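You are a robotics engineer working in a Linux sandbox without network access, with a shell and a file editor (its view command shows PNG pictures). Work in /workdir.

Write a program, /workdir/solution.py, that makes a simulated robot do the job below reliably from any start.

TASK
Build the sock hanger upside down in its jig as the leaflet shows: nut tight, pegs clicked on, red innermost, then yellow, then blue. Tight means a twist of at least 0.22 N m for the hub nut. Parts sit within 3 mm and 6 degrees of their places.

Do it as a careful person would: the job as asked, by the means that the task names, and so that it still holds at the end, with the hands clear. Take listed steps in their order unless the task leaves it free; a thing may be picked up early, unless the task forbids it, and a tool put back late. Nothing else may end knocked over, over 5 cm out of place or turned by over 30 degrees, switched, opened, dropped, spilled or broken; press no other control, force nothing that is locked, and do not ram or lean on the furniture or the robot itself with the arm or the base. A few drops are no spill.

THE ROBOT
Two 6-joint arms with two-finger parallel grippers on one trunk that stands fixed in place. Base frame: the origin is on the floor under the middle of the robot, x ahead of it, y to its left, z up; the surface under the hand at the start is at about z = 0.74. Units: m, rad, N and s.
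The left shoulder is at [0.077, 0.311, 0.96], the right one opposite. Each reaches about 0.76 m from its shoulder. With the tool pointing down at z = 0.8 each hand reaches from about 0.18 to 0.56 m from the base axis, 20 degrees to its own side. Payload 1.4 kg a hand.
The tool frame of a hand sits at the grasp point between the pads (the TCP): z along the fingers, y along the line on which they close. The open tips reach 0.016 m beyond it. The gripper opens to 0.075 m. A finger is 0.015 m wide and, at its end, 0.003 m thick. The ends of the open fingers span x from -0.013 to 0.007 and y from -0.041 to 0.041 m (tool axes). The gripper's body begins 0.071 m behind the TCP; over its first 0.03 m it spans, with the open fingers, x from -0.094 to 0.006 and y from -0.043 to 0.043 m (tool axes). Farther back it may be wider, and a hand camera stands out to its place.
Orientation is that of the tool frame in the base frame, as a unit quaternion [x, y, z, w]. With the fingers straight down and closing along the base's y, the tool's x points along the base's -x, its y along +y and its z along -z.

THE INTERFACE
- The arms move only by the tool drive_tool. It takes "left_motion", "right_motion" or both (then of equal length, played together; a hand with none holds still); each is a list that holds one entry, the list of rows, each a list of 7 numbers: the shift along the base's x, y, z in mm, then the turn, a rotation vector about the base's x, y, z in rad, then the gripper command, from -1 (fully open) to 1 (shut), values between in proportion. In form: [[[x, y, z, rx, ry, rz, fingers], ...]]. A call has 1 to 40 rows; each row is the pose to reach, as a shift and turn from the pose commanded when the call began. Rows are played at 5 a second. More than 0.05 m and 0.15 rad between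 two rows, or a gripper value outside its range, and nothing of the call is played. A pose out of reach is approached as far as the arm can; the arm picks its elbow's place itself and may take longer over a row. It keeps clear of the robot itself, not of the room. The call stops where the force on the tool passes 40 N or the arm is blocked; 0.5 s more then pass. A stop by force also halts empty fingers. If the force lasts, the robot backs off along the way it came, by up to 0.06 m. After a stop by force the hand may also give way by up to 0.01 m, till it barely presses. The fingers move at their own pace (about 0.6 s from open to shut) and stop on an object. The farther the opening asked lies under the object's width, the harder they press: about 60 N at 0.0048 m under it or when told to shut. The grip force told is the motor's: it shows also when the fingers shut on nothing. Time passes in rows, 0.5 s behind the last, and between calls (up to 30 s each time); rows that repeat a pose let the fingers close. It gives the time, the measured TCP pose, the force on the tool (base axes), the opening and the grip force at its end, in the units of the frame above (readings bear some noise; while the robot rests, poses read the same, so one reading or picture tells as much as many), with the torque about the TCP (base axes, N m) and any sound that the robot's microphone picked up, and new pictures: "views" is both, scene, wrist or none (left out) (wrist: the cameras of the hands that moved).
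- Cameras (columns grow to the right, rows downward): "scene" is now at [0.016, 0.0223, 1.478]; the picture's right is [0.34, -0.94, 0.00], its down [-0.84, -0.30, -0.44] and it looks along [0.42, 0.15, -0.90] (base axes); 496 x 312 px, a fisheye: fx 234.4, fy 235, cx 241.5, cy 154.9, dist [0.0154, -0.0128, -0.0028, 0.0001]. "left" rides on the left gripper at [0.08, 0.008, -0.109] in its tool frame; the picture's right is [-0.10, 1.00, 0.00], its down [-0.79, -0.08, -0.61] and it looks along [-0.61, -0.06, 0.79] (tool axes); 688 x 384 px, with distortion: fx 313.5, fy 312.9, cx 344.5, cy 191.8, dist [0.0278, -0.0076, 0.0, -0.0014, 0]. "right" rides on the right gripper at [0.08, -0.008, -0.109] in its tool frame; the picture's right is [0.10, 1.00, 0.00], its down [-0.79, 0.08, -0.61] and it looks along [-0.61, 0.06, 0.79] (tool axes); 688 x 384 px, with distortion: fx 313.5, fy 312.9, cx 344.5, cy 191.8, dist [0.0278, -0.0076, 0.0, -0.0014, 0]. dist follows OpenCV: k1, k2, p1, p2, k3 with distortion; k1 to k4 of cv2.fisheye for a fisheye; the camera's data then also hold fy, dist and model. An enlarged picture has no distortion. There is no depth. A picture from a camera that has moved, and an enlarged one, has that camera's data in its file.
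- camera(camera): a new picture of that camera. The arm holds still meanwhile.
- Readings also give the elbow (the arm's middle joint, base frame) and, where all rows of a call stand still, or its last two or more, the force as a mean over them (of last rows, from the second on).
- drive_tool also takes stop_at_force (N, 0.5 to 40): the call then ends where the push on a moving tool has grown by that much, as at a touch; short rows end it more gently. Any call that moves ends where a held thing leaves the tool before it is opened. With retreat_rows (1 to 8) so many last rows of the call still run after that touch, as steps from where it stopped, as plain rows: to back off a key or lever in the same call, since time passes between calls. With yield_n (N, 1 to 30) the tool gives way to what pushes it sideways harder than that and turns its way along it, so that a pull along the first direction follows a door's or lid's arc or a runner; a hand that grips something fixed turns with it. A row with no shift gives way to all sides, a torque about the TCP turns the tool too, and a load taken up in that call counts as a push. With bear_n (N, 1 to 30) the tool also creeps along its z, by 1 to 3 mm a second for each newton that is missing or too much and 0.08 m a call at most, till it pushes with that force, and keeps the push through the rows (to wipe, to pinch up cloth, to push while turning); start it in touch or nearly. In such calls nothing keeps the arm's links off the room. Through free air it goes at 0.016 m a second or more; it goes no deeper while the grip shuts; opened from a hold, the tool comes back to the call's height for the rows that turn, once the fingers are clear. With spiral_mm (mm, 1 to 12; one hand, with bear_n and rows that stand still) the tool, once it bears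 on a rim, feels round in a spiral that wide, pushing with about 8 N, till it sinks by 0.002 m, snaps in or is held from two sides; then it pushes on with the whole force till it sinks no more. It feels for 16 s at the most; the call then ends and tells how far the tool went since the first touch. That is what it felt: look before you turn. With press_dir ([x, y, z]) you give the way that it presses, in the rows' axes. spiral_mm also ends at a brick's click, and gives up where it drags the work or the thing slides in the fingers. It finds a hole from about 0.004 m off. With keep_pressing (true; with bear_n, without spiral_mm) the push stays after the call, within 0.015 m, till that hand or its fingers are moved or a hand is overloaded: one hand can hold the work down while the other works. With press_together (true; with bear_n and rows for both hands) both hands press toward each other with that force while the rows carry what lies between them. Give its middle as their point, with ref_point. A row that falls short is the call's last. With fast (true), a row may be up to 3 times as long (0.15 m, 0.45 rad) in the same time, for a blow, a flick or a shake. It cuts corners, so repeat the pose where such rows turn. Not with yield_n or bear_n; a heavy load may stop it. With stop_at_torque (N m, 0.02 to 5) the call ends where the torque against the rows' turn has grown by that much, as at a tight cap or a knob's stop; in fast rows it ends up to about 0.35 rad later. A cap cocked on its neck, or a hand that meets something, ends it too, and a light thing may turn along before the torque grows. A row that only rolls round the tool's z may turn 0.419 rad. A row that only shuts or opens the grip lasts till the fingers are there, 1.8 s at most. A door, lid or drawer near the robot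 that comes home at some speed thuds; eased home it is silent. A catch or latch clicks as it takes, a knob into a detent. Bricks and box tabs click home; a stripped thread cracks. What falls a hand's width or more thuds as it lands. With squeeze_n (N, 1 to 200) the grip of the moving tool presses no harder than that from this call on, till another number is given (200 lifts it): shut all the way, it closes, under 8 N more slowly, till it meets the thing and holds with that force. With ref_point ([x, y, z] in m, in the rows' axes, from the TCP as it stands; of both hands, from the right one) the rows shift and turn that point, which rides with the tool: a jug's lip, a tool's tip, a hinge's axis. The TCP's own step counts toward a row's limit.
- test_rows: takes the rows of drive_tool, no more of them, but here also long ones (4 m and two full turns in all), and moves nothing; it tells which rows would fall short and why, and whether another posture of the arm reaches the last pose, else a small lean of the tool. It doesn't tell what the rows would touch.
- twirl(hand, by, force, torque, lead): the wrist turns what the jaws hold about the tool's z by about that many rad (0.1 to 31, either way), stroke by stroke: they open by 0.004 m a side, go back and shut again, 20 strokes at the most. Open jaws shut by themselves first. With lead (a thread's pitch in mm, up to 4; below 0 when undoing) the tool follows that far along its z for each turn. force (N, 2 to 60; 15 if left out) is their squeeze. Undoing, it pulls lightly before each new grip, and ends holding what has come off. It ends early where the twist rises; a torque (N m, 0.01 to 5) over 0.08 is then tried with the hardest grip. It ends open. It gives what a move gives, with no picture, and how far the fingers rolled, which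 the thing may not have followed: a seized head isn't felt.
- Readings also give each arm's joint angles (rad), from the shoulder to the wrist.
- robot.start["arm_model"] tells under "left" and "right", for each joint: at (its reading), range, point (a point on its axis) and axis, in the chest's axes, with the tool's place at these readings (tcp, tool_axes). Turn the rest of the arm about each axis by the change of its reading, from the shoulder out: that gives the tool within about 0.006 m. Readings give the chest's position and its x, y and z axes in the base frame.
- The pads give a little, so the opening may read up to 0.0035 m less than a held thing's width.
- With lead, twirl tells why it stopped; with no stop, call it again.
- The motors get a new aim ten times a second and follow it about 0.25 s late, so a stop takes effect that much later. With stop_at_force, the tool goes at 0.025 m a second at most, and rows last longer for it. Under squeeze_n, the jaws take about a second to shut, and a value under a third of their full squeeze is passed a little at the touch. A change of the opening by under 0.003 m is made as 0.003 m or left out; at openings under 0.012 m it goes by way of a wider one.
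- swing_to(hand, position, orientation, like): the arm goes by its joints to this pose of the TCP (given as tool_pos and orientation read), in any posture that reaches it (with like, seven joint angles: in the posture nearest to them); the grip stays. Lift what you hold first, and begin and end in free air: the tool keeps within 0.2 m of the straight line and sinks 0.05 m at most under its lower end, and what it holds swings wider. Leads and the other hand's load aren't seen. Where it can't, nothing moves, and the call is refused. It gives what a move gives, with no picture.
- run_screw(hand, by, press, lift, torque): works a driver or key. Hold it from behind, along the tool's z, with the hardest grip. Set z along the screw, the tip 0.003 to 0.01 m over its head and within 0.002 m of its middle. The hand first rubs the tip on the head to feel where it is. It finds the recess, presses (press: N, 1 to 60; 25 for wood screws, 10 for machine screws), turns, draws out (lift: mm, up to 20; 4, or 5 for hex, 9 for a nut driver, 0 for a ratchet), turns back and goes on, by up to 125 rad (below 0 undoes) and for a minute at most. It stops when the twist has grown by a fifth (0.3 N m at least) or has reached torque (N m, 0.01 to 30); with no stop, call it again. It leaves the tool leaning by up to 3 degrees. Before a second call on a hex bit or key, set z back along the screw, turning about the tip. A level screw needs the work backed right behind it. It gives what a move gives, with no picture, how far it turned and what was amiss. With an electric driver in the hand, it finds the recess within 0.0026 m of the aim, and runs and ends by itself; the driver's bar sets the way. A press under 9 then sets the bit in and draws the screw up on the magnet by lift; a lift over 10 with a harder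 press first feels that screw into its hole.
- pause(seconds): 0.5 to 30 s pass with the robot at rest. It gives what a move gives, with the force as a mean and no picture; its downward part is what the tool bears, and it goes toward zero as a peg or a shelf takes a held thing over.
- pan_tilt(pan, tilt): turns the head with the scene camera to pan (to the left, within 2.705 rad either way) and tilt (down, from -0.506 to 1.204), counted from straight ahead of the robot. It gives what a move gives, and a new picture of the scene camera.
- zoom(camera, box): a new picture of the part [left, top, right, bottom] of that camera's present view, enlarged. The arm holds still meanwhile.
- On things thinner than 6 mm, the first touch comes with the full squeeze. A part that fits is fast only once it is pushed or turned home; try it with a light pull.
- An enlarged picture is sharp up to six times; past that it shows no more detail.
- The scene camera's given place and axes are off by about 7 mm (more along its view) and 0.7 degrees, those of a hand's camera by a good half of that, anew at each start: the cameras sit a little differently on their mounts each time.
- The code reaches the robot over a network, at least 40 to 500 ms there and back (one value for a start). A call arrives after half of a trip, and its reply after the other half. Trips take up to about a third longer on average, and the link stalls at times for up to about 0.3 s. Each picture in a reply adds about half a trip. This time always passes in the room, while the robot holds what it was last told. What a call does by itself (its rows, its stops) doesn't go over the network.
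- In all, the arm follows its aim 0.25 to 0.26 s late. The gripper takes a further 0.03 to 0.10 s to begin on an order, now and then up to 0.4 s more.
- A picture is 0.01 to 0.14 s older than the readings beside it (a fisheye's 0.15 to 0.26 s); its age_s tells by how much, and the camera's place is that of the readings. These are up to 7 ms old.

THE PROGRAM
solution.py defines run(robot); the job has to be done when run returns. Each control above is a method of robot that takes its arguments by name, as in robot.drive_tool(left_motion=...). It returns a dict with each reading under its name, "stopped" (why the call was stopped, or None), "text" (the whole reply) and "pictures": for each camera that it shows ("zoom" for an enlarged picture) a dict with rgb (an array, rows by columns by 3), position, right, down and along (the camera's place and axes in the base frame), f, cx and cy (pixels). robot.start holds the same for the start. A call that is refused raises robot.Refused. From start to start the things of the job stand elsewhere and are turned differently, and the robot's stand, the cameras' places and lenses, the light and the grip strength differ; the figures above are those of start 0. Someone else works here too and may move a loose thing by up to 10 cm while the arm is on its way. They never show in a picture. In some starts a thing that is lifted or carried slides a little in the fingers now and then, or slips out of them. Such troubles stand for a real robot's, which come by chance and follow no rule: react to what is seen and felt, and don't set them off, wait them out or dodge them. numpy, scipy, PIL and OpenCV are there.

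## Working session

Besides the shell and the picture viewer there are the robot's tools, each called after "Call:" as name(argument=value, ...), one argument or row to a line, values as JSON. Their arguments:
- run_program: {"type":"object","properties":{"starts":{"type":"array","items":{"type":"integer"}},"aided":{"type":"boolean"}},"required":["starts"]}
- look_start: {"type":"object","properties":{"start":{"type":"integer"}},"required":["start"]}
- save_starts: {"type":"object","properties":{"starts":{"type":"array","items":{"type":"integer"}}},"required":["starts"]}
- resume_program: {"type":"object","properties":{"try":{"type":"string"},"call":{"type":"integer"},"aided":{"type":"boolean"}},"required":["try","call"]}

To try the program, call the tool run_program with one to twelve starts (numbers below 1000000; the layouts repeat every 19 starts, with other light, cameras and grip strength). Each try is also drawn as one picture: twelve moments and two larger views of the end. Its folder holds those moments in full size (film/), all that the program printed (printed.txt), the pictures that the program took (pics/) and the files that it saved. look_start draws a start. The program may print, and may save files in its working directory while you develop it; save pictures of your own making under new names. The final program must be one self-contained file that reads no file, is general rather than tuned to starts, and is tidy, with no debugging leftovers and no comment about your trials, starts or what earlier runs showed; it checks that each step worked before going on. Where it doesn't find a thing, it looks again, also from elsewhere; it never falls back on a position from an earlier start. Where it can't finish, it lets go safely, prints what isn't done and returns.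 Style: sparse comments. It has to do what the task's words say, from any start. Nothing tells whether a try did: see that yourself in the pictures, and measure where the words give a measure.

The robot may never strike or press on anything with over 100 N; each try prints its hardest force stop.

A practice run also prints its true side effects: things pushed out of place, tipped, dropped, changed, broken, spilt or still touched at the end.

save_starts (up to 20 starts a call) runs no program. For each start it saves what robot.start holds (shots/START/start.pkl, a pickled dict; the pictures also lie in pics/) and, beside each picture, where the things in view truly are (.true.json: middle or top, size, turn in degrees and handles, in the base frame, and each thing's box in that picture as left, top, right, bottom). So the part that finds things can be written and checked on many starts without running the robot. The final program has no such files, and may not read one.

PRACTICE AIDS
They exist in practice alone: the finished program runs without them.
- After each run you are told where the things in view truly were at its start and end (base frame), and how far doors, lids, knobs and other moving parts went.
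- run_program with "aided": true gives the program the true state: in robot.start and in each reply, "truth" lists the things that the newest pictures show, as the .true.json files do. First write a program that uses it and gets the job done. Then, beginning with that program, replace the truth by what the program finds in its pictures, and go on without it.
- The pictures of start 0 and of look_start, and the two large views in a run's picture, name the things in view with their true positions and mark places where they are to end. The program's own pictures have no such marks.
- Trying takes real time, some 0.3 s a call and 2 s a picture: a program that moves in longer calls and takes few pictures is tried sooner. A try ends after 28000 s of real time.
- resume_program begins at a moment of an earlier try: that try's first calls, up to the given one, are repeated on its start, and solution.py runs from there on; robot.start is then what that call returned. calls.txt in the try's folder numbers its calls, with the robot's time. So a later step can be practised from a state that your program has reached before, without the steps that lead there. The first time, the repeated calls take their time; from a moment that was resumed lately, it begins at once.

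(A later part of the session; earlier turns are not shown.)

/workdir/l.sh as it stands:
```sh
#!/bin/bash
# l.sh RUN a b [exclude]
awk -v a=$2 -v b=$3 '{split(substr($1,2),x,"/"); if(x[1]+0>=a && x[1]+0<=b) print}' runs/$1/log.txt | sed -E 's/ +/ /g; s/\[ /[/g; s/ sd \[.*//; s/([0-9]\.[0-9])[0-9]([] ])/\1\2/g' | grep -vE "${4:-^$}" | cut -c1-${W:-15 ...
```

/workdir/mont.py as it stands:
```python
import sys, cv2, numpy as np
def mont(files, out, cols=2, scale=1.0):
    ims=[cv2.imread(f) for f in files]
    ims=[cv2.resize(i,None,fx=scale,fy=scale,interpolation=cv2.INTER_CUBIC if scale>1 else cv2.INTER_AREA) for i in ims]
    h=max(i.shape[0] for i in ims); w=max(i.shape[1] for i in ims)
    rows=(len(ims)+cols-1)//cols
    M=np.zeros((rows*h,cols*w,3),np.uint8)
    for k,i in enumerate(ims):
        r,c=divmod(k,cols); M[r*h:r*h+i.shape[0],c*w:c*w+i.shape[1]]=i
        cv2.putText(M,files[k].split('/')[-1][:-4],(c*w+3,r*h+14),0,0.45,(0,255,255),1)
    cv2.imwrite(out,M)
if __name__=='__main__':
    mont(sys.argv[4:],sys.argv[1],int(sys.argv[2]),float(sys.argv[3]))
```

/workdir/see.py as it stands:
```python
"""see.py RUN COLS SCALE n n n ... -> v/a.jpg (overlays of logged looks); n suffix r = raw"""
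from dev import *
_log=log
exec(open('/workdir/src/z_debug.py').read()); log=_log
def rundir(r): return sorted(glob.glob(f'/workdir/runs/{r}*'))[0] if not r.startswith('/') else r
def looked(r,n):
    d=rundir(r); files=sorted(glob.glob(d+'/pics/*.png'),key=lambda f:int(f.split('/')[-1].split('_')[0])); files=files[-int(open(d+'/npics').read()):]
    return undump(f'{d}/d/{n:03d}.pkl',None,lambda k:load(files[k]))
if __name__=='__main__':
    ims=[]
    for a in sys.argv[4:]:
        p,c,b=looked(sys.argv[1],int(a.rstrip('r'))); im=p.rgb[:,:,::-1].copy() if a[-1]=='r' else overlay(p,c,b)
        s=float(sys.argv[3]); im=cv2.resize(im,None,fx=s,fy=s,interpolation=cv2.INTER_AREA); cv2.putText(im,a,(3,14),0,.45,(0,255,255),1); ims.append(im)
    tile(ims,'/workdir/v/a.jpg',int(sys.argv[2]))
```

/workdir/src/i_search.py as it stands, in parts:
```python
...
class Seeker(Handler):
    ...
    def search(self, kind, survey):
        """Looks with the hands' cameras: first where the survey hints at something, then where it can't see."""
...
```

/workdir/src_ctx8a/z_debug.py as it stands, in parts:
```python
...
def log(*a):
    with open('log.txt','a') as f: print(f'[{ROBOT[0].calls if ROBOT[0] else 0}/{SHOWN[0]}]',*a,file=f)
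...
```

```bash
cd /workdir && cp -r src src_ctx9a; python3 mont.py v/a.jpg 4 0.6 runs/032_start*/end.jpg; for d in runs/032_start*; do echo "== $d: $(grep -c MISSED $d/log.txt) missed; $(grep SAVED $d/log.txt | tail -1)"; grep -E "TROUBLE|DETOUR|ASIDE|STOP [^N]|RIVAL|LOCATED|ROSE|thud|crack|CREPT" $d/log.txt | grep -v torque | cut -c1-150; grep twist $d/log.txt | tail -1; done
```

```text
== runs/032_start57: 1 missed; [723/163] SAVED end call 723 sim 1527.5 real 4303 cpu 228
[30/4]   CREPT [-0.11  0.63 -0.4  -0.06 -0.06  0.11]
[35/6]   CREPT [-0.55  0.36 -0.36 -0.18 -0.18  0.02]
[40/8]   CREPT [-0.39  0.43 -0.26 -0.14 -0.13 -0.02]
[43/9]   CREPT [-0.54  0.63 -0.32 -0.09 -0.21  0.09]
[47/10]   CREPT [-0.3   0.5  -0.17 -0.11 -0.12  0.1 ]
[52/11]   CREPT [-0.42  0.66 -0.03 -0.12 -0.08  0.02]
[61/13]   CREPT [-0.34  0.85 -0.53 -0.25 -0.16  0.04]
[72/15]   CREPT [-0.14  0.67 -0.37 -0.16 -0.17  0.07]
[117/29]   CREPT [ 1.27  0.19  0.71 -0.01  0.34  0.01]
[163/44]   CREPT [-0.39  0.23 -0.4  -0.1  -0.16  0.1 ]
[166/45]   CREPT [-0.51  0.3  -0.33  0.01 -0.13  0.08]
[177/48]   CREPT [-0.03  0.63 -0.11 -0.02 -0.14  0.07]
[179/50] TROUBLE Trouble the arm has slid too far in the fingers
[179/50] ASIDE arm 1.5700288812985708 [[0.   0.   1.  ]
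[207/55]   CREPT [-0.15 -0.28 -0.66 -0.   -0.04 -0.03]
[221/60] DETOUR arm left 2.5 [271.98 149.74 740.  ] lean 0.0 189 at [-39.7   -0.    20.89] way [ 0.13  0.   -0.99] 0.0
[227/61]   CREPT [ 0.22 -0.21 -1.03  0.07  0.08  0.18]
[228/61]   CREPT [ 0.07 -0.46 -0.89  0.09  0.03 -0.02]
[232/62]   CREPT [-0.11  0.4  -0.48 -0.11  0.02  0.02]
[236/63]   CREPT [-0.2   0.59 -0.28 -0.11 -0.07  0.05]
[241/64]   CREPT [-0.17  0.58 -0.09 -0.11  0.    0.13]
[398/93]   CREPT [-0.85  0.53 -1.39 -0.18 -0.02  0.1 ]
[452/106]   CREPT [-0.28  0.35 -0.55  0.08 -0.17  0.11]
[457/107]   CREPT [-0.32  0.57 -0.2  -0.1  -0.08  0.04]
[477/110]   CREPT [-0.26  0.29 -0.45  0.03 -0.02  0.13]
[486/113]   CREPT [-0.43  0.54 -0.31 -0.1  -0.09  0.03]
[500/115]   CREPT [-0.4   0.09 -0.59 -0.04 -0.22  0.08]
[503/116]   CREPT [-0.58  0.27 -0.07 -0.1  -0.19  0.05]
[508/117]   CREPT [-0.39  0.3  -0.43  0.02 -0.19  0.03]
[511/118]   CREPT [-0.43  0.02 -0.6  -0.07 -0.09  0.05]
[642/147]   CREPT [-0.31  0.39 -0.47 -0.07 -0.11  0.02]
[645/148]   CREPT [-0.36  0.39 -0.6  -0.05 -0.11  0.11]
[650/149]   CREPT [-2.12  0.71 -1.36 -0.12 -0.41  0.03]
[651/149]   CREPT [-0.1   0.61 -0.05 -0.03 -0.04 -0.09]
[694/158]   HANGER ROSE
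[697/158]     TEXT drive_tool ['heard: thud']
[702/159]   CREPT [-0.49  0.26 -0.37 -0.03 -0.02 -0.01]
[707/160]   CREPT [-0.28  0.43 -0.33 -0.06 -0.18  0.15]
[710/161]   CREPT [-0.32  0.36 -0.41 -0.08 -0.11 -0.02]
[391/91]   twist 0.44 [-0.03, 0.06, 0.52] 0.0304
== runs/032_start58: 0 missed; [631/143] SAVED end call 631 sim 1444.2 real 4171 cpu 123
[100/30]   CREPT [-0.15 -0.47  0.49  0.21  0.16 -0.07]
[121/38]   CREPT [-0.46  0.04  0.5   0.11 -0.07 -0.03]
[153/47]   CREPT [-1.14  0.14  0.55  0.05 -0.06 -0.13]
[383/91]   CREPT [-0.87  0.29 -0.33  0.09 -0.04 -0.03]
[588/134]   CREPT [ 0.62 -0.03 -0.34 -0.03  0.12  0.11]
[343/81]   twist 0.54 [-0.05, 0.11, 0.84] 0.0296
== runs/032_start59: 0 missed; [600/142] SAVED end call 600 sim 1455.0 real 3778 cpu 141
[22/1]   CREPT [-0.48  0.33  0.29 -0.12  0.07 -0.13]
[96/27]   CREPT [-0.31  0.5  -0.43 -0.04 -0.13 -0.  ]
[101/28]   CREPT [-0.51  0.28 -0.17 -0.03 -0.08  0.  ]
[172/50] DETOUR arm right 3.7 [ 340.25 -536.9   740.  ] lean 0.0 58 at [-18.76   3.4   30.52] way [-0.09 -0.24 -0.97] 3.0
[228/68]   CREPT [-0.05  0.65 -0.18 -0.13 -0.01  0.02]
[260/72]   CREPT [ 0.48  0.39 -0.18 -0.19  0.11  0.05]
[581/138]   CREPT [-0.56  0.37 -0.06 -0.08 -0.18  0.02]
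[335/80]   twist 0.48 [0.16, 0.1, 0.54] 0.0288
== runs/032_start60: 1 missed; [820/183] SAVED end call 820 sim 1944.8 real 5497 cpu 177
[24/2]   CREPT [ 0.08  0.33  0.51  0.02  0.13 -0.11]
[37/7]   CREPT [ 0.15  0.76 -0.28 -0.15 -0.14  0.01]
[40/8]   CREPT [ 0.17  0.81 -0.11 -0.16  0.03  0.1 ]
[82/20]   CREPT [-0.56  0.37  0.31 -0.08 -0.08 -0.01]
[177/45]     TEXT drive_tool ['heard: thud', 'stopped in row 5 (right hand): the held thing left the tool; the commanded pose is now the measured one'
[177/45] STOP stopped in row 5 (right hand): the held thing left the tool; the commanded pose is now the measured one []
[178/45] TROUBLE Lost the arm slipped out of the fingers
[193/49]   LOCATED arm 0.92 [ 385.46 -358.68  748.89] up [-0.01  1.   -0.  ] rest True [0.92 0.92 0.88 0.88 0.88 0.88 0.86 0.82]
[197/49]   CREPT [-0.07  0.27 -0.62 -0.14 -0.07 -0.13]
[240/61]   CREPT [ 0.44  0.46  0.11 -0.16  0.05 -0.01]
[256/66] DETOUR arm right 6.9 [ 514.81 -437.83  745.81] lean 32.99999999999999 38 at [-20.    11.69  29.25] way [ 0.   -0.87 -0.5 ] 2.7
[271/68]   CREPT [-0.38  0.62  0.21 -0.17 -0.   -0.09]
[275/69]   CREPT [-0.23  0.67  0.17 -0.11 -0.03 -0.05]
[280/70]   CREPT [-0.58  0.34 -0.22 -0.04 -0.08  0.08]
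[324/82]   CREPT [ 2.53  3.64  3.88 -0.7   0.25  0.38]
[327/83]   CREPT [-0.6  -0.82 -0.52  0.15 -0.04 -0.13]
[335/85]   CREPT [ 0.55  0.28 -0.06 -0.01  0.01 -0.07]
[549/123]   CREPT [-0.19  0.02  0.57  0.08  0.08 -0.03]
[564/127] TROUBLE Trouble the red peg has slid too far in the fingers
[564/127] ASIDE red peg 0.7601439865944593 [[ 0.    0.    1.  ]
[566/127]   CREPT [-0.26  0.06  0.59  0.11 -0.01 -0.02]
[669/149]   CREPT [ 0.05  0.11 -0.8  -0.1   0.04 -0.03]
[776/172]   CREPT [ 0.03 -0.02  0.68  0.06  0.2  -0.03]
[441/101]   twist 0.46 [0.15, 0.27, 0.63] 0.0308
== runs/032_start61: 1 missed; [647/150] SAVED end call 647 sim 1558.6 real 4263 cpu 130
[30/4]   CREPT [ 0.02  0.64  0.15 -0.2  -0.13  0.1 ]
[33/5]   CREPT [-0.27  0.43  0.44  0.02 -0.07  0.14]
[53/13]   CREPT [-0.42  0.46  0.26 -0.07 -0.15  0.06]
[130/35]   CREPT [-0.29 -0.01  0.53  0.03 -0.04  0.04]
[163/45]   CREPT [-0.21  0.67  0.08  0.06 -0.1   0.06]
[166/46]   CREPT [-0.03 -0.42 -0.55  0.13 -0.16  0.1 ]
[392/88]   CREPT [-0.21  0.69  0.52  0.09 -0.08 -0.01]
[406/92]   CREPT [-0.45  0.58 -0.13 -0.1  -0.12  0.05]
[413/94]   CREPT [-0.13  0.49  0.47  0.02 -0.11 -0.02]
[435/99]   CREPT [-0.49  0.46  0.42 -0.09 -0.13  0.08]
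[461/106]   CREPT [-0.17  0.67  0.34  0.16 -0.06  0.1 ]
[494/114]   CREPT [-0.75  0.23  0.12 -0.09 -0.12  0.09]
[515/119]   CREPT [-0.96 -0.12 -0.7  -0.02 -0.14 -0.06]
[516/119]   CREPT [-0.61 -0.6  -0.6   0.07 -0.01 -0.06]
[606/140]   CREPT [-0.66  0.41  0.37 -0.03 -0.23  0.1 ]
[379/84]   twist 0.43 [0.18, 0.15, 0.67] 0.0288
== runs/032_start62: 0 missed; [625/146] SAVED end call 625 sim 1340.3 real 3546 cpu 167
[88/25]   CREPT [-0.52  0.36  0.04  0.1  -0.01  0.02]
[111/31]   CREPT [-0.63 -0.1  -0.26  0.14 -0.01 -0.  ]
[188/54] DETOUR arm left 1.0 [503.51 290.58 740.  ] lean 1.2074182697257333e-06 71 at [-38.   0.  21.] way [ 0.  0. -1.] 0.0
[405/98]   CREPT [-0.48  0.38  0.25  0.06  0.09  0.06]
[503/119]   CREPT [-0.22  0.77 -0.21  0.14 -0.05 -0.09]
[352/84]   twist 0.45 [-0.03, 0.39, 0.53] 0.0306
== runs/032_start63: 0 missed; [639/141] SAVED end call 639 sim 1555.6 real 4094 cpu 128
[72/19] TROUBLE Lost the hub is not where it was
[83/20]   CREPT [-0.01  0.24  0.57 -0.05  0.14  0.05]
[137/36]   CREPT [ 0.32  0.68  0.01 -0.1   0.04 -0.05]
[193/50]   CREPT [-0.15  1.6   1.55 -0.19  0.01 -0.03]
[206/55]   CREPT [-0.21  0.54 -0.2   0.14  0.03 -0.07]
[229/63]   CREPT [ 0.16 -0.98 -1.24  0.31 -0.   -0.03]
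[278/69]   CREPT [-0.6  -0.05  0.04  0.16  0.06  0.02]
[319/73]   CREPT [-0.23  0.56  0.17  0.08  0.01 -0.04]
[386/84]   CREPT [-0.21  0.64  0.03  0.05 -0.01  0.01]
[447/96]   CREPT [ 0.89 -0.18  0.17  0.02  0.15 -0.03]
[366/79]   twist 0.45 [0.12, 0.03, 0.6] 0.0306
== runs/032_start70: 1 missed; [650/148] SAVED end call 650 sim 1471.8 real 3921 cpu 144
[24/2]   CREPT [ 0.41  0.1   0.57  0.02 -0.08 -0.04]
[39/8]   CREPT [ 0.26 -0.05  0.59 -0.14  0.2   0.14]
[42/9]   CREPT [ 0.16 -0.27  0.66 -0.09  0.14  0.1 ]
[50/11]   CREPT [ 0.44 -0.07  0.52 -0.02  0.19 -0.  ]
[75/18]   CREPT [ 0.53  0.03  0.32 -0.1  -0.07 -0.03]
[86/22]   CREPT [ 0.47 -0.09  0.43 -0.06 -0.06  0.03]
[106/29]   CREPT [ 0.01 -0.11  0.66  0.01 -0.2  -0.1 ]
[192/54] DETOUR arm right 4.2 [248.4  173.78 740.  ] lean 0.0 45 at [-17.61   6.58  30.12] way [-0.17 -0.47 -0.87] 3.3
[201/56]   CREPT [ 0.7  -0.15  0.39 -0.04 -0.07 -0.16]
[206/57]   CREPT [ 0.2   0.02  0.6  -0.02 -0.19  0.02]
[216/59]   CREPT [ 0.33 -0.31  0.68  0.08 -0.09 -0.03]
[219/60]   CREPT [ 0.4  -0.21  0.5  -0.03  0.03 -0.14]
[223/61]   CREPT [ 0.5  -0.15  0.46 -0.01  0.02 -0.11]
[241/67]   CREPT [ 0.49 -0.24  0.5  -0.18  0.05 -0.06]
[244/68]   CREPT [ 0.38  0.39  0.41 -0.14  0.   -0.08]
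[252/70]   CREPT [ 0.41 -0.15  0.53  0.03  0.02  0.  ]
[256/72]   CREPT [ 0.85 -0.37  0.68  0.05 -0.   -0.03]
[295/76]   CREPT [ 0.77 -0.03  0.54  0.02  0.12 -0.06]
[316/78]   CREPT [ 0.56 -0.25  0.45  0.04  0.08 -0.07]
[337/80]   CREPT [ 0.7  -0.22  0.45  0.04  0.08 -0.11]
[358/82]   CREPT [ 0.92  0.05  0.44  0.01  0.09 -0.06]
[378/87]   CREPT [ 0.37 -0.32  0.45  0.02 -0.12 -0.16]
[396/91]   CREPT [ 0.23 -0.22  0.53  0.08 -0.08 -0.01]
[403/93]   CREPT [ 0.57 -0.2   0.56  0.12  0.08 -0.12]
[406/94]   CREPT [ 0.55 -0.12  0.36  0.06  0.03 -0.07]
[495/113]   CREPT [ 0.44 -0.16  0.6  -0.1   0.26  0.  ]
[538/123]   CREPT [ 0.17  0.16  0.61 -0.01 -0.09 -0.07]
[582/134]   CREPT [ 0.71 -0.18  0.23  0.02  0.03 -0.01]
[608/140]   CREPT [ 2.17 -0.16  2.1   0.02  0.44  0.07]
[635/146]   CREPT [ 0.51  0.08  0.52 -0.12  0.14  0.02]
[369/84]   twist 0.45 [0.1, 0.0, 0.52] 0.0304
== runs/032_start71: 0 missed; [619/139] SAVED end call 619 sim 1373.7 real 3874 cpu 126
[46/11]   CREPT [ 0.89  1.11 -0.84 -0.24 -0.01 -0.17]
[114/34]   CREPT [ 0.48  0.18  0.86  0.01  0.05 -0.08]
[119/36]   CREPT [ 0.22 -0.52  0.33  0.05  0.08  0.07]
[243/69]   CREPT [ 0.29  0.05  0.68 -0.03  0.04 -0.05]
[284/73]   CREPT [ 0.77 -0.03  0.2   0.03  0.02  0.04]
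[305/75]   CREPT [ 0.49  0.15  0.46 -0.07  0.04 -0.09]
[320/77]   CREPT [ 0.46 -0.33  0.44 -0.02 -0.    0.04]
[524/120]   CREPT [0.08 0.17 0.62 0.1  0.06 0.02]
[316/77]   twist 0.49 [0.0, 0.07, 0.61] 0.0304
== runs/032_start72: 2 missed; [764/173] SAVED end call 764 sim 1612.1 real 4518 cpu 217
[48/11]   CREPT [ 0.16  0.47 -0.42  0.02  0.08  0.05]
[177/50] DETOUR arm left 1.1 [401.15 198.88 740.  ] lean 0.0 159 at [-38.   0.  21.] way [ 0.  0. -1.] 0.0
[188/53]     TEXT drive_tool ['heard: thud', 'stopped in row 6 (left hand): the held thing left the tool; the commanded pose is now the measured one']
[188/53] STOP stopped in row 6 (left hand): the held thing left the tool; the commanded pose is now the measured one []
[189/53] TROUBLE Lost the arm slipped out of the fingers
[204/57]   LOCATED arm 0.86 [453.25 296.66 748.52] up [-0. -1. -0.] rest True [0.86 0.86 0.86 0.86 0.73 0.72 0.5  0.45]
[204/57] DETOUR arm left 7.6 [409.33 156.18 745.81] lean 32.99999999999999 164 at [ 25.   -11.69  29.25] way [ 0.    0.87 -0.5 ] 2.8
[228/63]   CREPT [-0.16  0.58  0.13  0.06 -0.04 -0.05]
[281/77]   CREPT [ 0.12 -0.54 -0.33  0.12  0.05  0.  ]
[362/85]   CREPT [ 0.7   0.34  0.25 -0.06  0.11  0.05]
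[481/112]   CREPT [-2.3   0.57 -1.12 -0.05 -0.33 -0.03]
[482/112]   CREPT [-1.42 -0.28 -0.47  0.02 -0.18 -0.01]
[509/120]   CREPT [ 0.05  0.48 -0.38 -0.04 -0.04 -0.11]
[587/138] STOP stopped in row 6 (right hand): the force on the tool passed its limit at 40 N (the readings are from after the stop); the commanded pos
[591/138] DETOUR yellow peg left 2.8 [536.85 323.2  740.  ] lean 0.0 28 at [-3.06  0.   63.39] way [ 0.38  0.   -0.92] 0.5
[603/139]   CREPT [ 0.14  0.33 -0.52  0.02  0.09 -0.1 ]
[707/161]   CREPT [-0.24  0.62 -0.34 -0.05 -0.01 -0.07]
[716/163] DETOUR blue peg left 2.8 [459.99 418.98 740.  ] lean 0.0 31 at [-4.    0.   62.93] way [ 0.5   0.   -0.87] 0.7
[735/167]   CREPT [ 0.44  0.08 -0.49 -0.    0.09 -0.06]
[744/170]   CREPT [ 0.98  0.16  0.2   0.02  0.12 -0.06]
[377/87]   twist 0.45 [0.06, 0.06, 0.55] 0.029
== runs/032_start73: 0 missed; [612/144] SAVED end call 612 sim 1422.1 real 3795 cpu 124
[24/2]   CREPT [-0.33 -0.16  0.53  0.08 -0.03  0.06]
[27/3]   CREPT [ 0.34  0.1   0.51 -0.05 -0.07 -0.08]
[170/49]   CREPT [-1.67  0.07 -0.91 -0.08 -0.28 -0.02]
[341/79]   twist 0.42 [0.09, 0.12, 0.55] 0.0302
== runs/032_start74: 0 missed; [583/137] SAVED end call 583 sim 1282.2 real 3370 cpu 116
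[32/5]   CREPT [-0.4  -0.12 -0.47  0.09 -0.08 -0.06]
[53/13]   CREPT [-0.3   0.43 -0.3  -0.03 -0.03 -0.14]
[94/26]   CREPT [-0.12  0.52  0.33 -0.09  0.03 -0.1 ]
[103/29]   CREPT [-0.33 -1.02 -1.67  0.35 -0.22  0.07]
[116/32]   CREPT [-0.04 -0.36 -0.9   0.18 -0.05 -0.02]
[117/32]   CREPT [-0.28 -0.83  0.11  0.15 -0.03  0.02]
[133/38]   CREPT [-0.48 -0.39 -0.23  0.17 -0.08 -0.02]
[134/38]   CREPT [-1.26  0.35 -0.39 -0.01 -0.17 -0.03]
[216/63]   CREPT [-0.46  0.2  -0.44 -0.03 -0.09  0.09]
[290/71]   CREPT [-0.33  0.49 -0.34 -0.07 -0.02 -0.01]
[354/84]   CREPT [-0.19  0.39 -0.48 -0.09 -0.21  0.02]
[376/89]   CREPT [-0.75  0.2  -0.73  0.18 -0.13  0.04]
[411/97]   CREPT [-0.74 -0.31  0.09  0.14 -0.06 -0.05]
[469/112] STOP stopped in row 7 (right hand): the force on the tool passed its limit at 40 N (the readings are from after the stop); the commanded pos
[319/75]   twist 0.45 [-0.12, 0.5, 0.49] 0.0301
```

View /workdir/v/a.jpg

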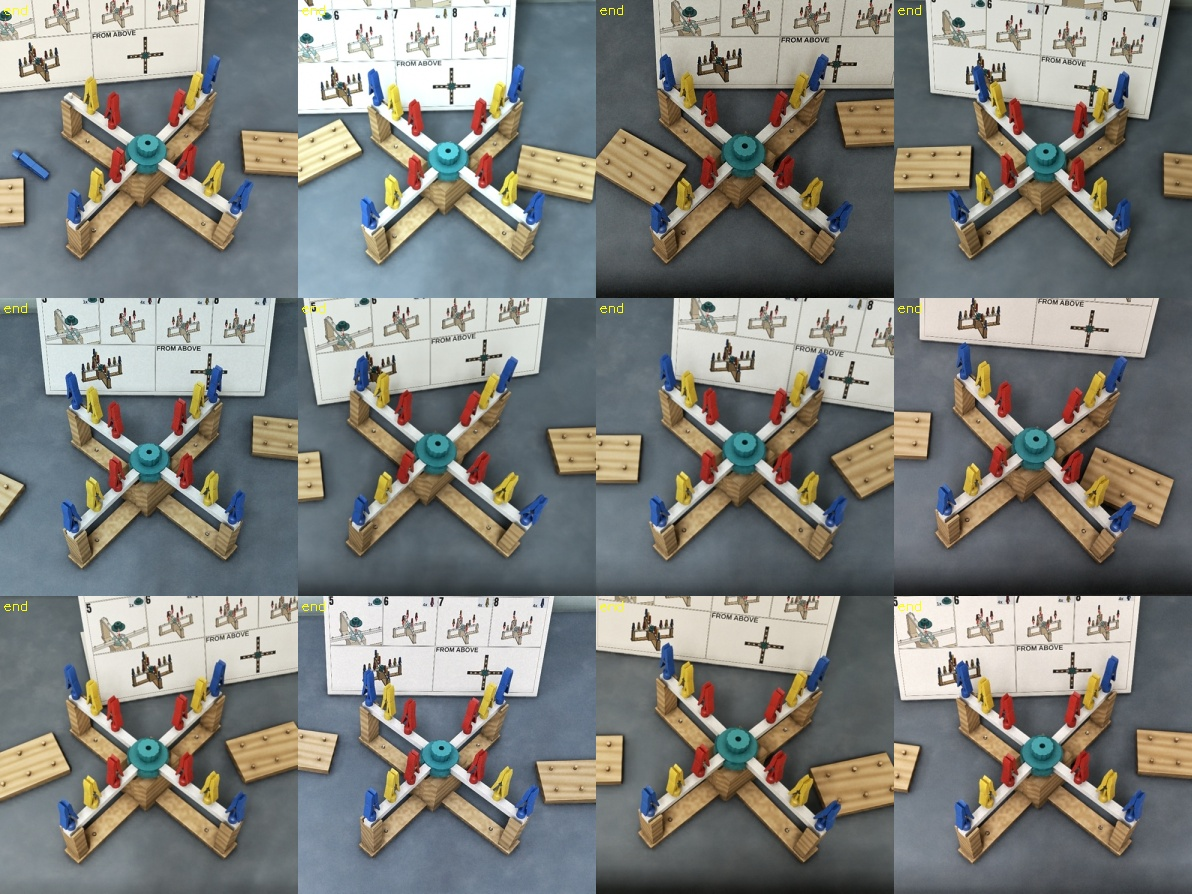

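```bash
cd /workdir && ./l.sh 032_start57 668 700 CREPT | cut -c1-330; python3 see.py 032_start57 3 0.6 153 154 155 156 157 158
```

```text
[669/152] look [2.0 -0.4 -0.0 -0.0 0.3 -0.0] 0.00/0 0.53/33 0.76/902 0.00/0 0.75/223 0.00/0 0.78/84 0.66/157 0.76/387 5 [0. 0. 0. 0. 0. 0.] [-0.1 0.2 
[669/154] held [0.0 0.2 0.1 -0.1 0.0 -0.0]
[675/154] aim [3.4 -1.6 7.0 -1.0 -0.4 0.4] -> [-0.3 0.4 -0.2 0.1 0.1 0.0] 5
[677/154] look [1.5 -0.3 -0.1 -0.0 0.2 0.0] 0.00/0 0.58/42 0.76/890 0.00/0 0.76/216 0.00/0 0.80/93 0.63/199 0.78/424 3 [0. 0. 0. 0. 0. 0.] [-0.1 0.2 -
[677/156] held [0.0 0.2 0.2 -0.3 -0.0 -0.1]
[687/156] aim [1.8 0.7 -0.0 -0.1 0.0 0.0] -> [-0.7 0.5 -3.4 0.5 0.3 0.6] 10
[688/156] sunk [-1.4 0.2 8.4 0.7 0.2 0.5] [-15.2 7.4 -1.5]
[689/156] pressed 7 [0.5 -0.3 6.8 -0.2 -0.4 -0.2] [-1.4 0.4 5.9]
[690/156] pressed 14 [2.4 2.1 3.9 0.0 -0.0 0.7] [-4.2 2.8 16.8]
[691/156] pressed 21 [2.3 7.1 -4.0 1.2 -0.0 0.2] [2.9 -0.1 25.9]
[691/156] MISSED
[694/156] look [1.0 -0.2 0.3 -0.1 0.1 0.1] 0.00/0 0.18/39 0.29/886 0.00/0 0.25/222 0.00/0 0.29/101 0.26/208 0.78/423 10 [0. 0. 0. 0. -0. 0.] [-0.0 -0.
[694/158] held [-0.0 0.4 0.1 0.2 0.0 -0.1]
[694/158] HANGER ROSE
[695/158] pressed 7 [0.2 12.7 -1.4 2.1 0.5 0.2] [-0.9 1.9 7.3]
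[697/158] TEXT drive_tool ['heard: thud']
[698/158] SAVED 698 call 698 sim 1489.0 real 4178 cpu 224
[698/158] MOUNT blue peg left from [405.8 180.2] to [349.3 24.5] costs 0.6 0.2 at [-3.0 0. 63.3] tilt 23
[700/158] look [-0.4 0.3 -0.7 -0.2 -0.2 0.1] 0.90/154 0.72/648 0 [-0.3 0.4 0.0 0.0 -0.0 -0.0]
```

View /workdir/v/a.jpg

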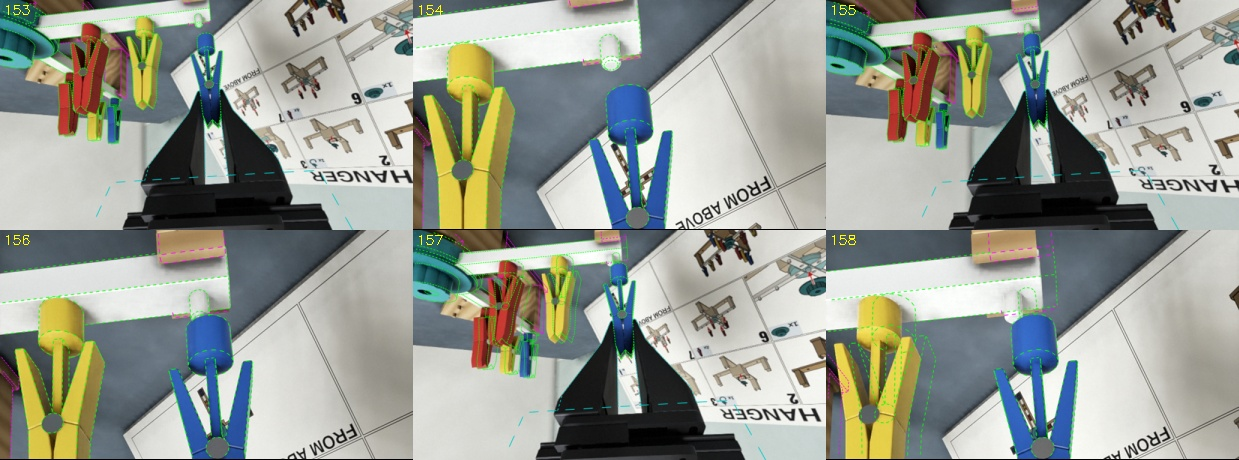

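```bash
cd /workdir && cat miss.py | head -30; python3 miss.py runs/032_start* 2>&1 | tail -30 | cut -c1-250; for s in 60 61 70 72; do echo == $s; grep -E "MOUNT|aim|sunk|pressed|MISSED|snap|STOP" runs/032_start$s/log.txt | grep -B7 MISSED | cut -c1-140; done
```

```text
import sys,re,glob,collections
tot=collections.defaultdict(collections.Counter)
for r in sys.argv[1:]:
  for f in sorted(glob.glob(f'runs/{r}*/log.txt')):
    cur=None; out=[]
    for l in list(open(f))+['] MOUNT end end']:
        if 'MOUNT' in l:
            if cur and cur[2]:
                tot[cur[0]][min(cur[1],4)]+=1
                if cur[1]: out.append(f'{cur[0]}@{cur[3]}x{cur[1]}')
            w=l.split('MOUNT')[1].split(); cur=[w[0],0,0,l[1:].split('/')[0]]
        elif 'MISSED' in l: cur[1]+=1
        elif ' sunk' in l: cur[2]=1
    print(f.split('/')[1],' '.join(out))
for k,v in tot.items(): print(k,[v[i] for i in range(5)])
== 60
[91/24]   pressed 2 [-1.44 -0.2  11.09  0.19  0.61 -0.05] [ 9.9  8.7 -0.4]
[92/24]   pressed 3 [-1.12  0.12 -0.46  0.17  0.14 -0.05] [7.8 5.9 7.4]
[97/26] MOUNT arm right from [ 510.96 -439.18] to [522.31 -52.72] costs 1.7 1.7 at [10.81  0.   17.19] tilt 45
[108/30]   aim [-3.59 -7.68 31.78  0.78  0.8   0.45] -> [-0.26  0.27  2.42  0.32  0.38 -0.23] 0
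[120/32]   aim [ 1.2  -0.43  4.7   0.39  0.46 -0.35] -> [0.   3.01 0.98 0.31 0.26 0.02] 10
[121/32]   sunk [ 0.12  2.3   9.95 -0.15  0.31 -0.1 ] [0.2 0.8 2.8]
[122/32]   pressed 2 [ 0.19  2.26  9.97  0.66  0.17 -0.07] [9.3 9.3 5.5]
[122/32]   MISSED
== 61
[145/40]   pressed 2 [ 2.95  0.69  0.33 -0.1  -0.26  0.22] [11.9  7.6  1.6]
[146/40]   pressed 3 [ 2.42  0.39  0.06 -0.22 -0.52  0.08] [4.3 3.6 1.8]
[151/42] MOUNT arm left from [376.43 511.55] to [403.04 -60.69] costs 1.2 1.1 at [41.64 -0.   20.56] tilt 15
[165/46]   aim [ 1.92 -7.96 24.39 -0.4   0.69 -0.25] -> [ 1.16  0.06 -4.66 -0.58  0.23 -0.12] 0
[171/48]   aim [-0.3   0.95 -1.45 -0.42  0.36  0.01] -> [-0.06 -0.09 -0.32 -0.59  0.33  0.02] 3
[172/48]   sunk [ 0.26 -0.07 10.15 -1.    0.34 -0.07] [-9.6  8.1  1.6]
[173/48]   pressed 2 [-0.05  0.39  9.52  0.18  0.24 -0.05] [ 7.9 -7.3  4.1]
[173/48]   MISSED
== 70
[113/32]   pressed 2 [ 2.38 -0.69  1.06  0.17 -0.19 -0.32] [9.4 7.  0.2]
[114/32]   pressed 3 [ 2.47 -0.67  0.98  0.16 -0.49 -0.32] [8.2 6.  4.8]
[119/34] MOUNT arm left from [492.1  259.32] to [ 434.29 -161.94] costs 0.3 0.3 at [-42.97   0.    20.01] tilt 23
[133/38]   aim [-10.3   -3.25  30.78  -0.25  -0.2    0.7 ] -> [-0.21 -0.01  0.35  0.45  0.04  0.13] 1
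[145/40]   aim [-0.17  0.58  2.48  0.5   0.03  0.1 ] -> [-3.03  0.23 -2.85  0.36  1.18 -0.03] 10
[146/40]   sunk [-2.83 -0.06  7.96  0.34  1.39 -0.12] [-2.2  1.   1.6]
[147/40]   pressed 2 [-2.83 -0.6   8.42  0.24  0.74 -0.19] [  9.5 -10.4   6.8]
[147/40]   MISSED
== 72
[382/89] MOUNT red peg right from [ 537.29 -401.36] to [550.43 -51.7 ] costs 1.0 0.2 at [-4.    0.   62.93] tilt 30
[393/92]   aim [-3.37  1.87 11.23 -0.21 -1.02  0.54] -> [-0.09 -1.12  0.9  -0.12 -0.17 -0.06] 0
[396/94]   aim [-0.85 -1.08  2.61 -0.2   0.01 -0.51] -> [-0.33  0.23  1.99 -0.44  0.02  0.7 ] 1
[397/94]   sunk [-1.01  0.56  6.97  0.04  0.79  0.84] [-8.1 -2.8  0.4]
[398/94]   pressed 7 [-1.52  0.01  6.25 -0.16 -0.02 -0.12] [11.   4.4  8.9]
[399/94]   pressed 14 [-2.97 -0.67  1.72 -0.28  0.18 -0.15] [-6.  -2.1 18.1]
[400/94]   pressed 21 [-5.58  0.13 -0.92  0.2   1.01 -0.15] [-3.7 -1.6 23.2]
[400/94]   MISSED
--
[448/107]     TEXT drive_tool ['heard: snap']
[448/107]   pressed 14 [-0.56  0.86 -3.57 -0.1   0.12  0.29] [ 0.1  0.9 18.3]
[451/107] MOUNT red peg left from [609.27  96.55] to [ 552.71 -151.17] costs 2.5 0.4 at [-6.35  0.   60.87] tilt 52
[465/110]   aim [-1.37  2.12 21.92 -0.11 -2.21 -0.05] -> [ 0.61  0.61  1.56 -0.2  -0.38 -0.14] 2
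[477/112]   aim [-0.05  1.89  3.29 -0.21 -0.35 -0.38] -> [ 1.37  0.44 -1.52 -0.88 -0.14 -0.62] 10
[478/112]   sunk [ 3.52  0.11  7.93 -1.   -0.2  -0.53] [-1.3  0.7  2.6]
[479/112]   pressed 7 [ 4.47 -2.77  4.88 -0.27 -0.9  -0.1 ] [-3.1  5.   3.7]
[479/112]   MISSED
```

```bash
cd /workdir && ./l.sh 032_start72 400 425 CREPT | cut -c1-200; python3 - <<'EOF'
import re,glob,numpy as np
rows=[]
for f in glob.glob('runs/03[12]_start*/log.txt'):
    seq=[];peg=False
    for l in open(f):
        if 'MOUNT' in l: peg='peg' in l
        if not peg: continue
        if ' sunk' in l: seq=[];snap=False
        if 'snap' in l: snap=True
        m=re.search(r'pressed (\d+) \[([^\]]*)\]',l)
        if m and m.group(1)!='1':
            v=[float(x) for x in m.group(2).split()]; seq.append((int(m.group(1)),round(v[0],1),round(v[1],1),round(v[2],1)))
            if snap: rows.append((1,f[5:16],seq)); seq=[]
        if 'MISSED' in l: rows.append((0,f[5:16],seq))
ok=[r for r in rows if r[0]]
print(len(ok),len(rows)-len(ok), np.bincount([len(r[2]) for r in ok]))
for k in range(3):
    a=np.array([r[2][k] for r in ok if len(r[2])>k+1])
    if len(a): print(k,len(a),'aside',np.percentile(np.hypot(a[:,1],a[:,2]),[50,90,97,100]),'left',np.percentile(a[:,3],[0,10,50,90,100]))
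a=np.array([r[2][-1] for r in ok]); print('last',np.percentile(np.hypot(a[:,1],a[:,2]),[50,90,97,100]),np.percentile(a[:,3],[0,10,50,90,100]))
for r in rows:
    if not r[0] and r[1][-2:] not in('43','44'): print(r)
print([r for r in ok if any(np.hypot(s[1],s[2])>2.6 for s in r[2][:-1])])
EOF
```

```text
[400/94] pressed 21 [-5.5 0.1 -0.9 0.2 1.0 -0.1] [-3.7 -1.6 23.2]
[400/94] MISSED
[403/94] look [0.5 0.6 -0.1 -0.0 0.0 -0.0] 0.00/0 0.00/0 0.00/0 0.00/0 0.00/0 0.79/271 0.00/0 0.78/132 0.82/217 0 [0. 0. 0. 0. 0. 0.] [0. 0. 0. 0. 0. 
[403/96] held [-0.1 0.0 0.1 0.0 0. -0.1]
[406/96] look [0.0 -0.3 -0.1 0.1 0.0 -0.0] 0.00/0 0.00/0 0.00/0 0.00/0 0.00/0 0.72/243 0.00/0 0.73/134 0.83/217 0 [0. 0. 0. 0. 0. 0.] [0. 0. 0. 0. 0. 
[406/98] held [0.0 0.1 0.0 0.1 0.0 -0.0]
[410/98] aim [-3.9 0.1 14.3 -0.2 -0.0 0.1] -> [1.1 0.1 1.3 -0.0 -0.6 0.1 ] 3
[412/98] look [-0.2 -0.3 0.0 0.0 -0.0 -0.0] 0.00/0 0.00/0 0.00/0 0.00/0 0.00/0 0.75/261 0.00/0 0.76/134 0.85/219 0 [0. 0. 0. 0. 0. 0.] [0. 0. 0. 0. 0.
[412/100] held [-0.2 0.0 -1.7 0.0 -0.4 0.0]
[417/100] aim [0.7 -0.1 1.1 -0.0 -0.9 0.0] -> [-0.3 0.0 -0.2 -0.0 -0.7 0.2] 5
[418/100] sunk [-0.9 0.1 6.5 0.1 -0.4 0.2 ] [-2.6 -0.4 1.9]
[419/100] pressed 7 [-0.6 0.1 4.3 -0.1 -0.1 0.2] [-5.1 -2.3 7. ]
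[420/100] TEXT drive_tool ['heard: snap']
[420/100] pressed 14 [-0.9 1. -5.2 0.1 -0.0 -0.1] [2.2 1.2 18.1]
[423/100] SAVED 423 call 423 sim 982.8 real 2605 cpu 145
[423/100] MOUNT red peg right from [490.1 -360.9] to [453.5 -153.2] costs 0.5 0.3 at [-0. 2.0 62.7] tilt 15
[425/100] look [0.3 0.4 -0.2 -0.0 0.0 0.1] 0.80/456 0.00/0 0 [0.2 -0.3 0.0 -0.0 0.1 -0.3]
267 56 [  0   7 250  10]
0 260 aside [0.89442719 1.56872283 2.13344348 3.80788655] left [0.4 2.9 4.2 5.2 6.5]
1 10 aside [2.42002081 3.15835694 3.49554554 3.64005494] left [-4.7  -4.25 -0.75  1.52  3.5 ]
last [1.56524758 2.90378952 4.0365063  7.85493475] [-12.   -5.3  -3.5  -1.8   0.3]
(0, '032_start72', [(7, -1.5, 0.0, 6.2), (14, -3.0, -0.7, 1.7), (21, -5.6, 0.1, -0.9)])
(0, '032_start72', [(7, 4.5, -2.8, 4.9)])
(0, '031_start50', [(7, -0.3, -0.0, 8.2)])
(0, '031_start50', [(7, -0.1, 0.1, 9.2)])
(0, '031_start50', [(7, -0.0, 0.7, 7.1), (14, -0.4, 1.7, 5.6)])
(0, '031_start50', [(7, -0.3, 0.9, 7.5), (14, -0.7, 3.0, 5.1), (21, -1.2, 5.8, -0.7)])
(0, '031_start50', [(7, 0.6, -0.4, 9.3)])
(0, '031_start50', [(7, 1.0, 0.7, 9.5)])
(0, '031_start50', [(7, -0.2, 1.3, 8.4)])
(0, '031_start50', [(7, -0.6, 1.1, 8.3)])
(0, '031_start50', [(7, -0.2, -1.3, 10.1)])
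(0, '031_start50', [(7, 0.9, -1.5, 9.8)])
(0, '031_start50', [(7, 1.9, 1.0, 9.8)])
(0, '031_start50', [(7, -0.3, 2.4, 6.7)])
(0, '031_start53', [(7, -0.6, -0.0, 6.1), (14, -2.0, -1.5, 3.0), (21, -6.3, -1.5, -3.7)])
(0, '031_start53', [])
(0, '031_start46', [(7, 0.0, 0.0, 5.3), (14, 0.1, 2.1, 3.2), (21, 2.1, 6.3, -3.5)])
(0, '031_start46', [(7, -0.7, 2.4, 6.4)])
(0, '032_start57', [(7, 0.6, -0.3, 6.8), (14, 2.5, 2.2, 4.0), (21, 2.4, 7.2, -4.0), (7, 0.2, 12.7, -1.4)])
[(1, '032_start72', [(7, 1.3, -0.4, 2.9), (14, -2.4, -1.7, -4.7), (21, -4.0, -2.4, -12.0)]), (1, '031_start50', [(7, -0.1, 2.6, 5.5), (14, -0.5, 3.8, -1.2)]), (1, '031_start45', [(7, -0.2, 2.6, 3.6), (14, 0.5, 3.0, -4.1)]), (1, '032_start60', [(7, -0.9, 3.7, 2.9), (14, -0.7, 4.6, -3.9)]), (1, '031_start49', [(7, -0.4, 0.9, 6.4), (14, 0.2, 2.9, 3.5), (21, 0.3, 3.4, -3.7)]), (1, '031_start53', [(7, -1.4, -1.0, 5.3), (14, -2.9, -2.2, 1.3), (21, -7.3, -2.9, -9.6)]), (1, '031_start53', [(7, -0.4, -1.3, 3.8), (14, -1.4, -2.4, -1.2), (21, -3.0, -1.9, -5.9)]), (1, '031_start53', [(7, -2.6, 0.1, 2.5), (14, -0.8, 3.0, -4.2), (21, -2.1, 5.2, -11.4)]), (1, '031_start53', [(7, -2.7, -0.2, 0.4), (14, -1.6, 2.5, -6.7)])]
```

```bash
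cd /workdir && ./l.sh 032_start57 630 730 CREPT | grep -E "MOUNT|look" | cut -c1-150; python3 see.py 032_start57 2 0.8 157 160
```

```text
[632/145] look [0.1 -0.1 0.1 -0.0 0.0 0.0] 0.00/0 0.71/4 0.71/63 0.68/166 0.64/296 0.70/160 0.41/1 0.78/770 0.84/171 0 [0. 0. 0. 0. 0. 0.] [-0. 0.0 -0
[638/147] MOUNT blue peg left from [449.8 183.5] to [576.3 37.1] costs 0.9 0.6 at [-0. 4.8 61.3] tilt 38
[643/147] look [-0.1 -0.1 0.3 0.0 -0.0 -0.0] 0.84/294 0.75/505 0 [0.6 0.7 0.0 -0.0 0. -0.2]
[646/148] look [-0.0 -0.2 -0.5 0.0 0.0 -0.0] 0.88/365 0.75/383 0 [0.2 -0.5 0.0 -0.0 -0.0 0.0]
[652/149] look [2.2 -0.7 -0.1 -0.0 0.2 0.1] 0.00/0 0.20/26 0.31/387 0.00/0 0.27/219 0.00/0 0.22/98 0.23/88 0.80/145 11 [0. 0. 0. 0. -0. 0.] [-0.0 0.0 
[657/150] look [2.1 0.0 -0.9 -0. 0.4 -0.0] 0.00/0 0.53/42 0.76/844 0.00/0 0.73/210 0.00/0 0.80/95 0.64/193 0.75/387 5 [0. 0. 0. -0. -0. 0.] [-0.1 0.2 
[669/152] look [2.0 -0.4 -0.0 -0.0 0.3 -0.0] 0.00/0 0.53/33 0.76/902 0.00/0 0.75/223 0.00/0 0.78/84 0.66/157 0.76/387 5 [0. 0. 0. 0. 0. 0.] [-0.1 0.2 
[677/154] look [1.5 -0.3 -0.1 -0.0 0.2 0.0] 0.00/0 0.58/42 0.76/890 0.00/0 0.76/216 0.00/0 0.80/93 0.63/199 0.78/424 3 [0. 0. 0. 0. 0. 0.] [-0.1 0.2 -
[694/156] look [1.0 -0.2 0.3 -0.1 0.1 0.1] 0.00/0 0.18/39 0.29/886 0.00/0 0.25/222 0.00/0 0.29/101 0.26/208 0.78/423 10 [0. 0. 0. 0. -0. 0.] [-0.0 -0.
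[698/158] MOUNT blue peg left from [405.8 180.2] to [349.3 24.5] costs 0.6 0.2 at [-3.0 0. 63.3] tilt 23
[700/158] look [-0.4 0.3 -0.7 -0.2 -0.2 0.1] 0.90/154 0.72/648 0 [-0.3 0.4 0.0 0.0 -0.0 -0.0]
[703/159] look [0.3 0.0 0.0 -0.0 0.0 -0.0] 0.76/259 0.74/463 0 [-0.0 0.1 0.1 0.0 -0.0 -0. ]
[708/160] look [-0.8 0.2 0. -0.0 -0.1 -0.0] 0.00/0 0.78/8 0.58/282 0.62/73 0.84/57 0.76/244 0.89/1 0.84/319 0.89/71 2 [0. 0. 0. 0. 0. 0.] [-0.0 0.0 -0
[712/161] look [-0.3 -0.1 0.1 -0.0 0.0 -0.0] 0.00/0 0.69/3 0.56/278 0.63/159 0.93/52 0.76/238 0.62/2 0.76/787 0.88/163 2 [0. 0. 0. 0. 0. 0.] [-0.0 -0.
```

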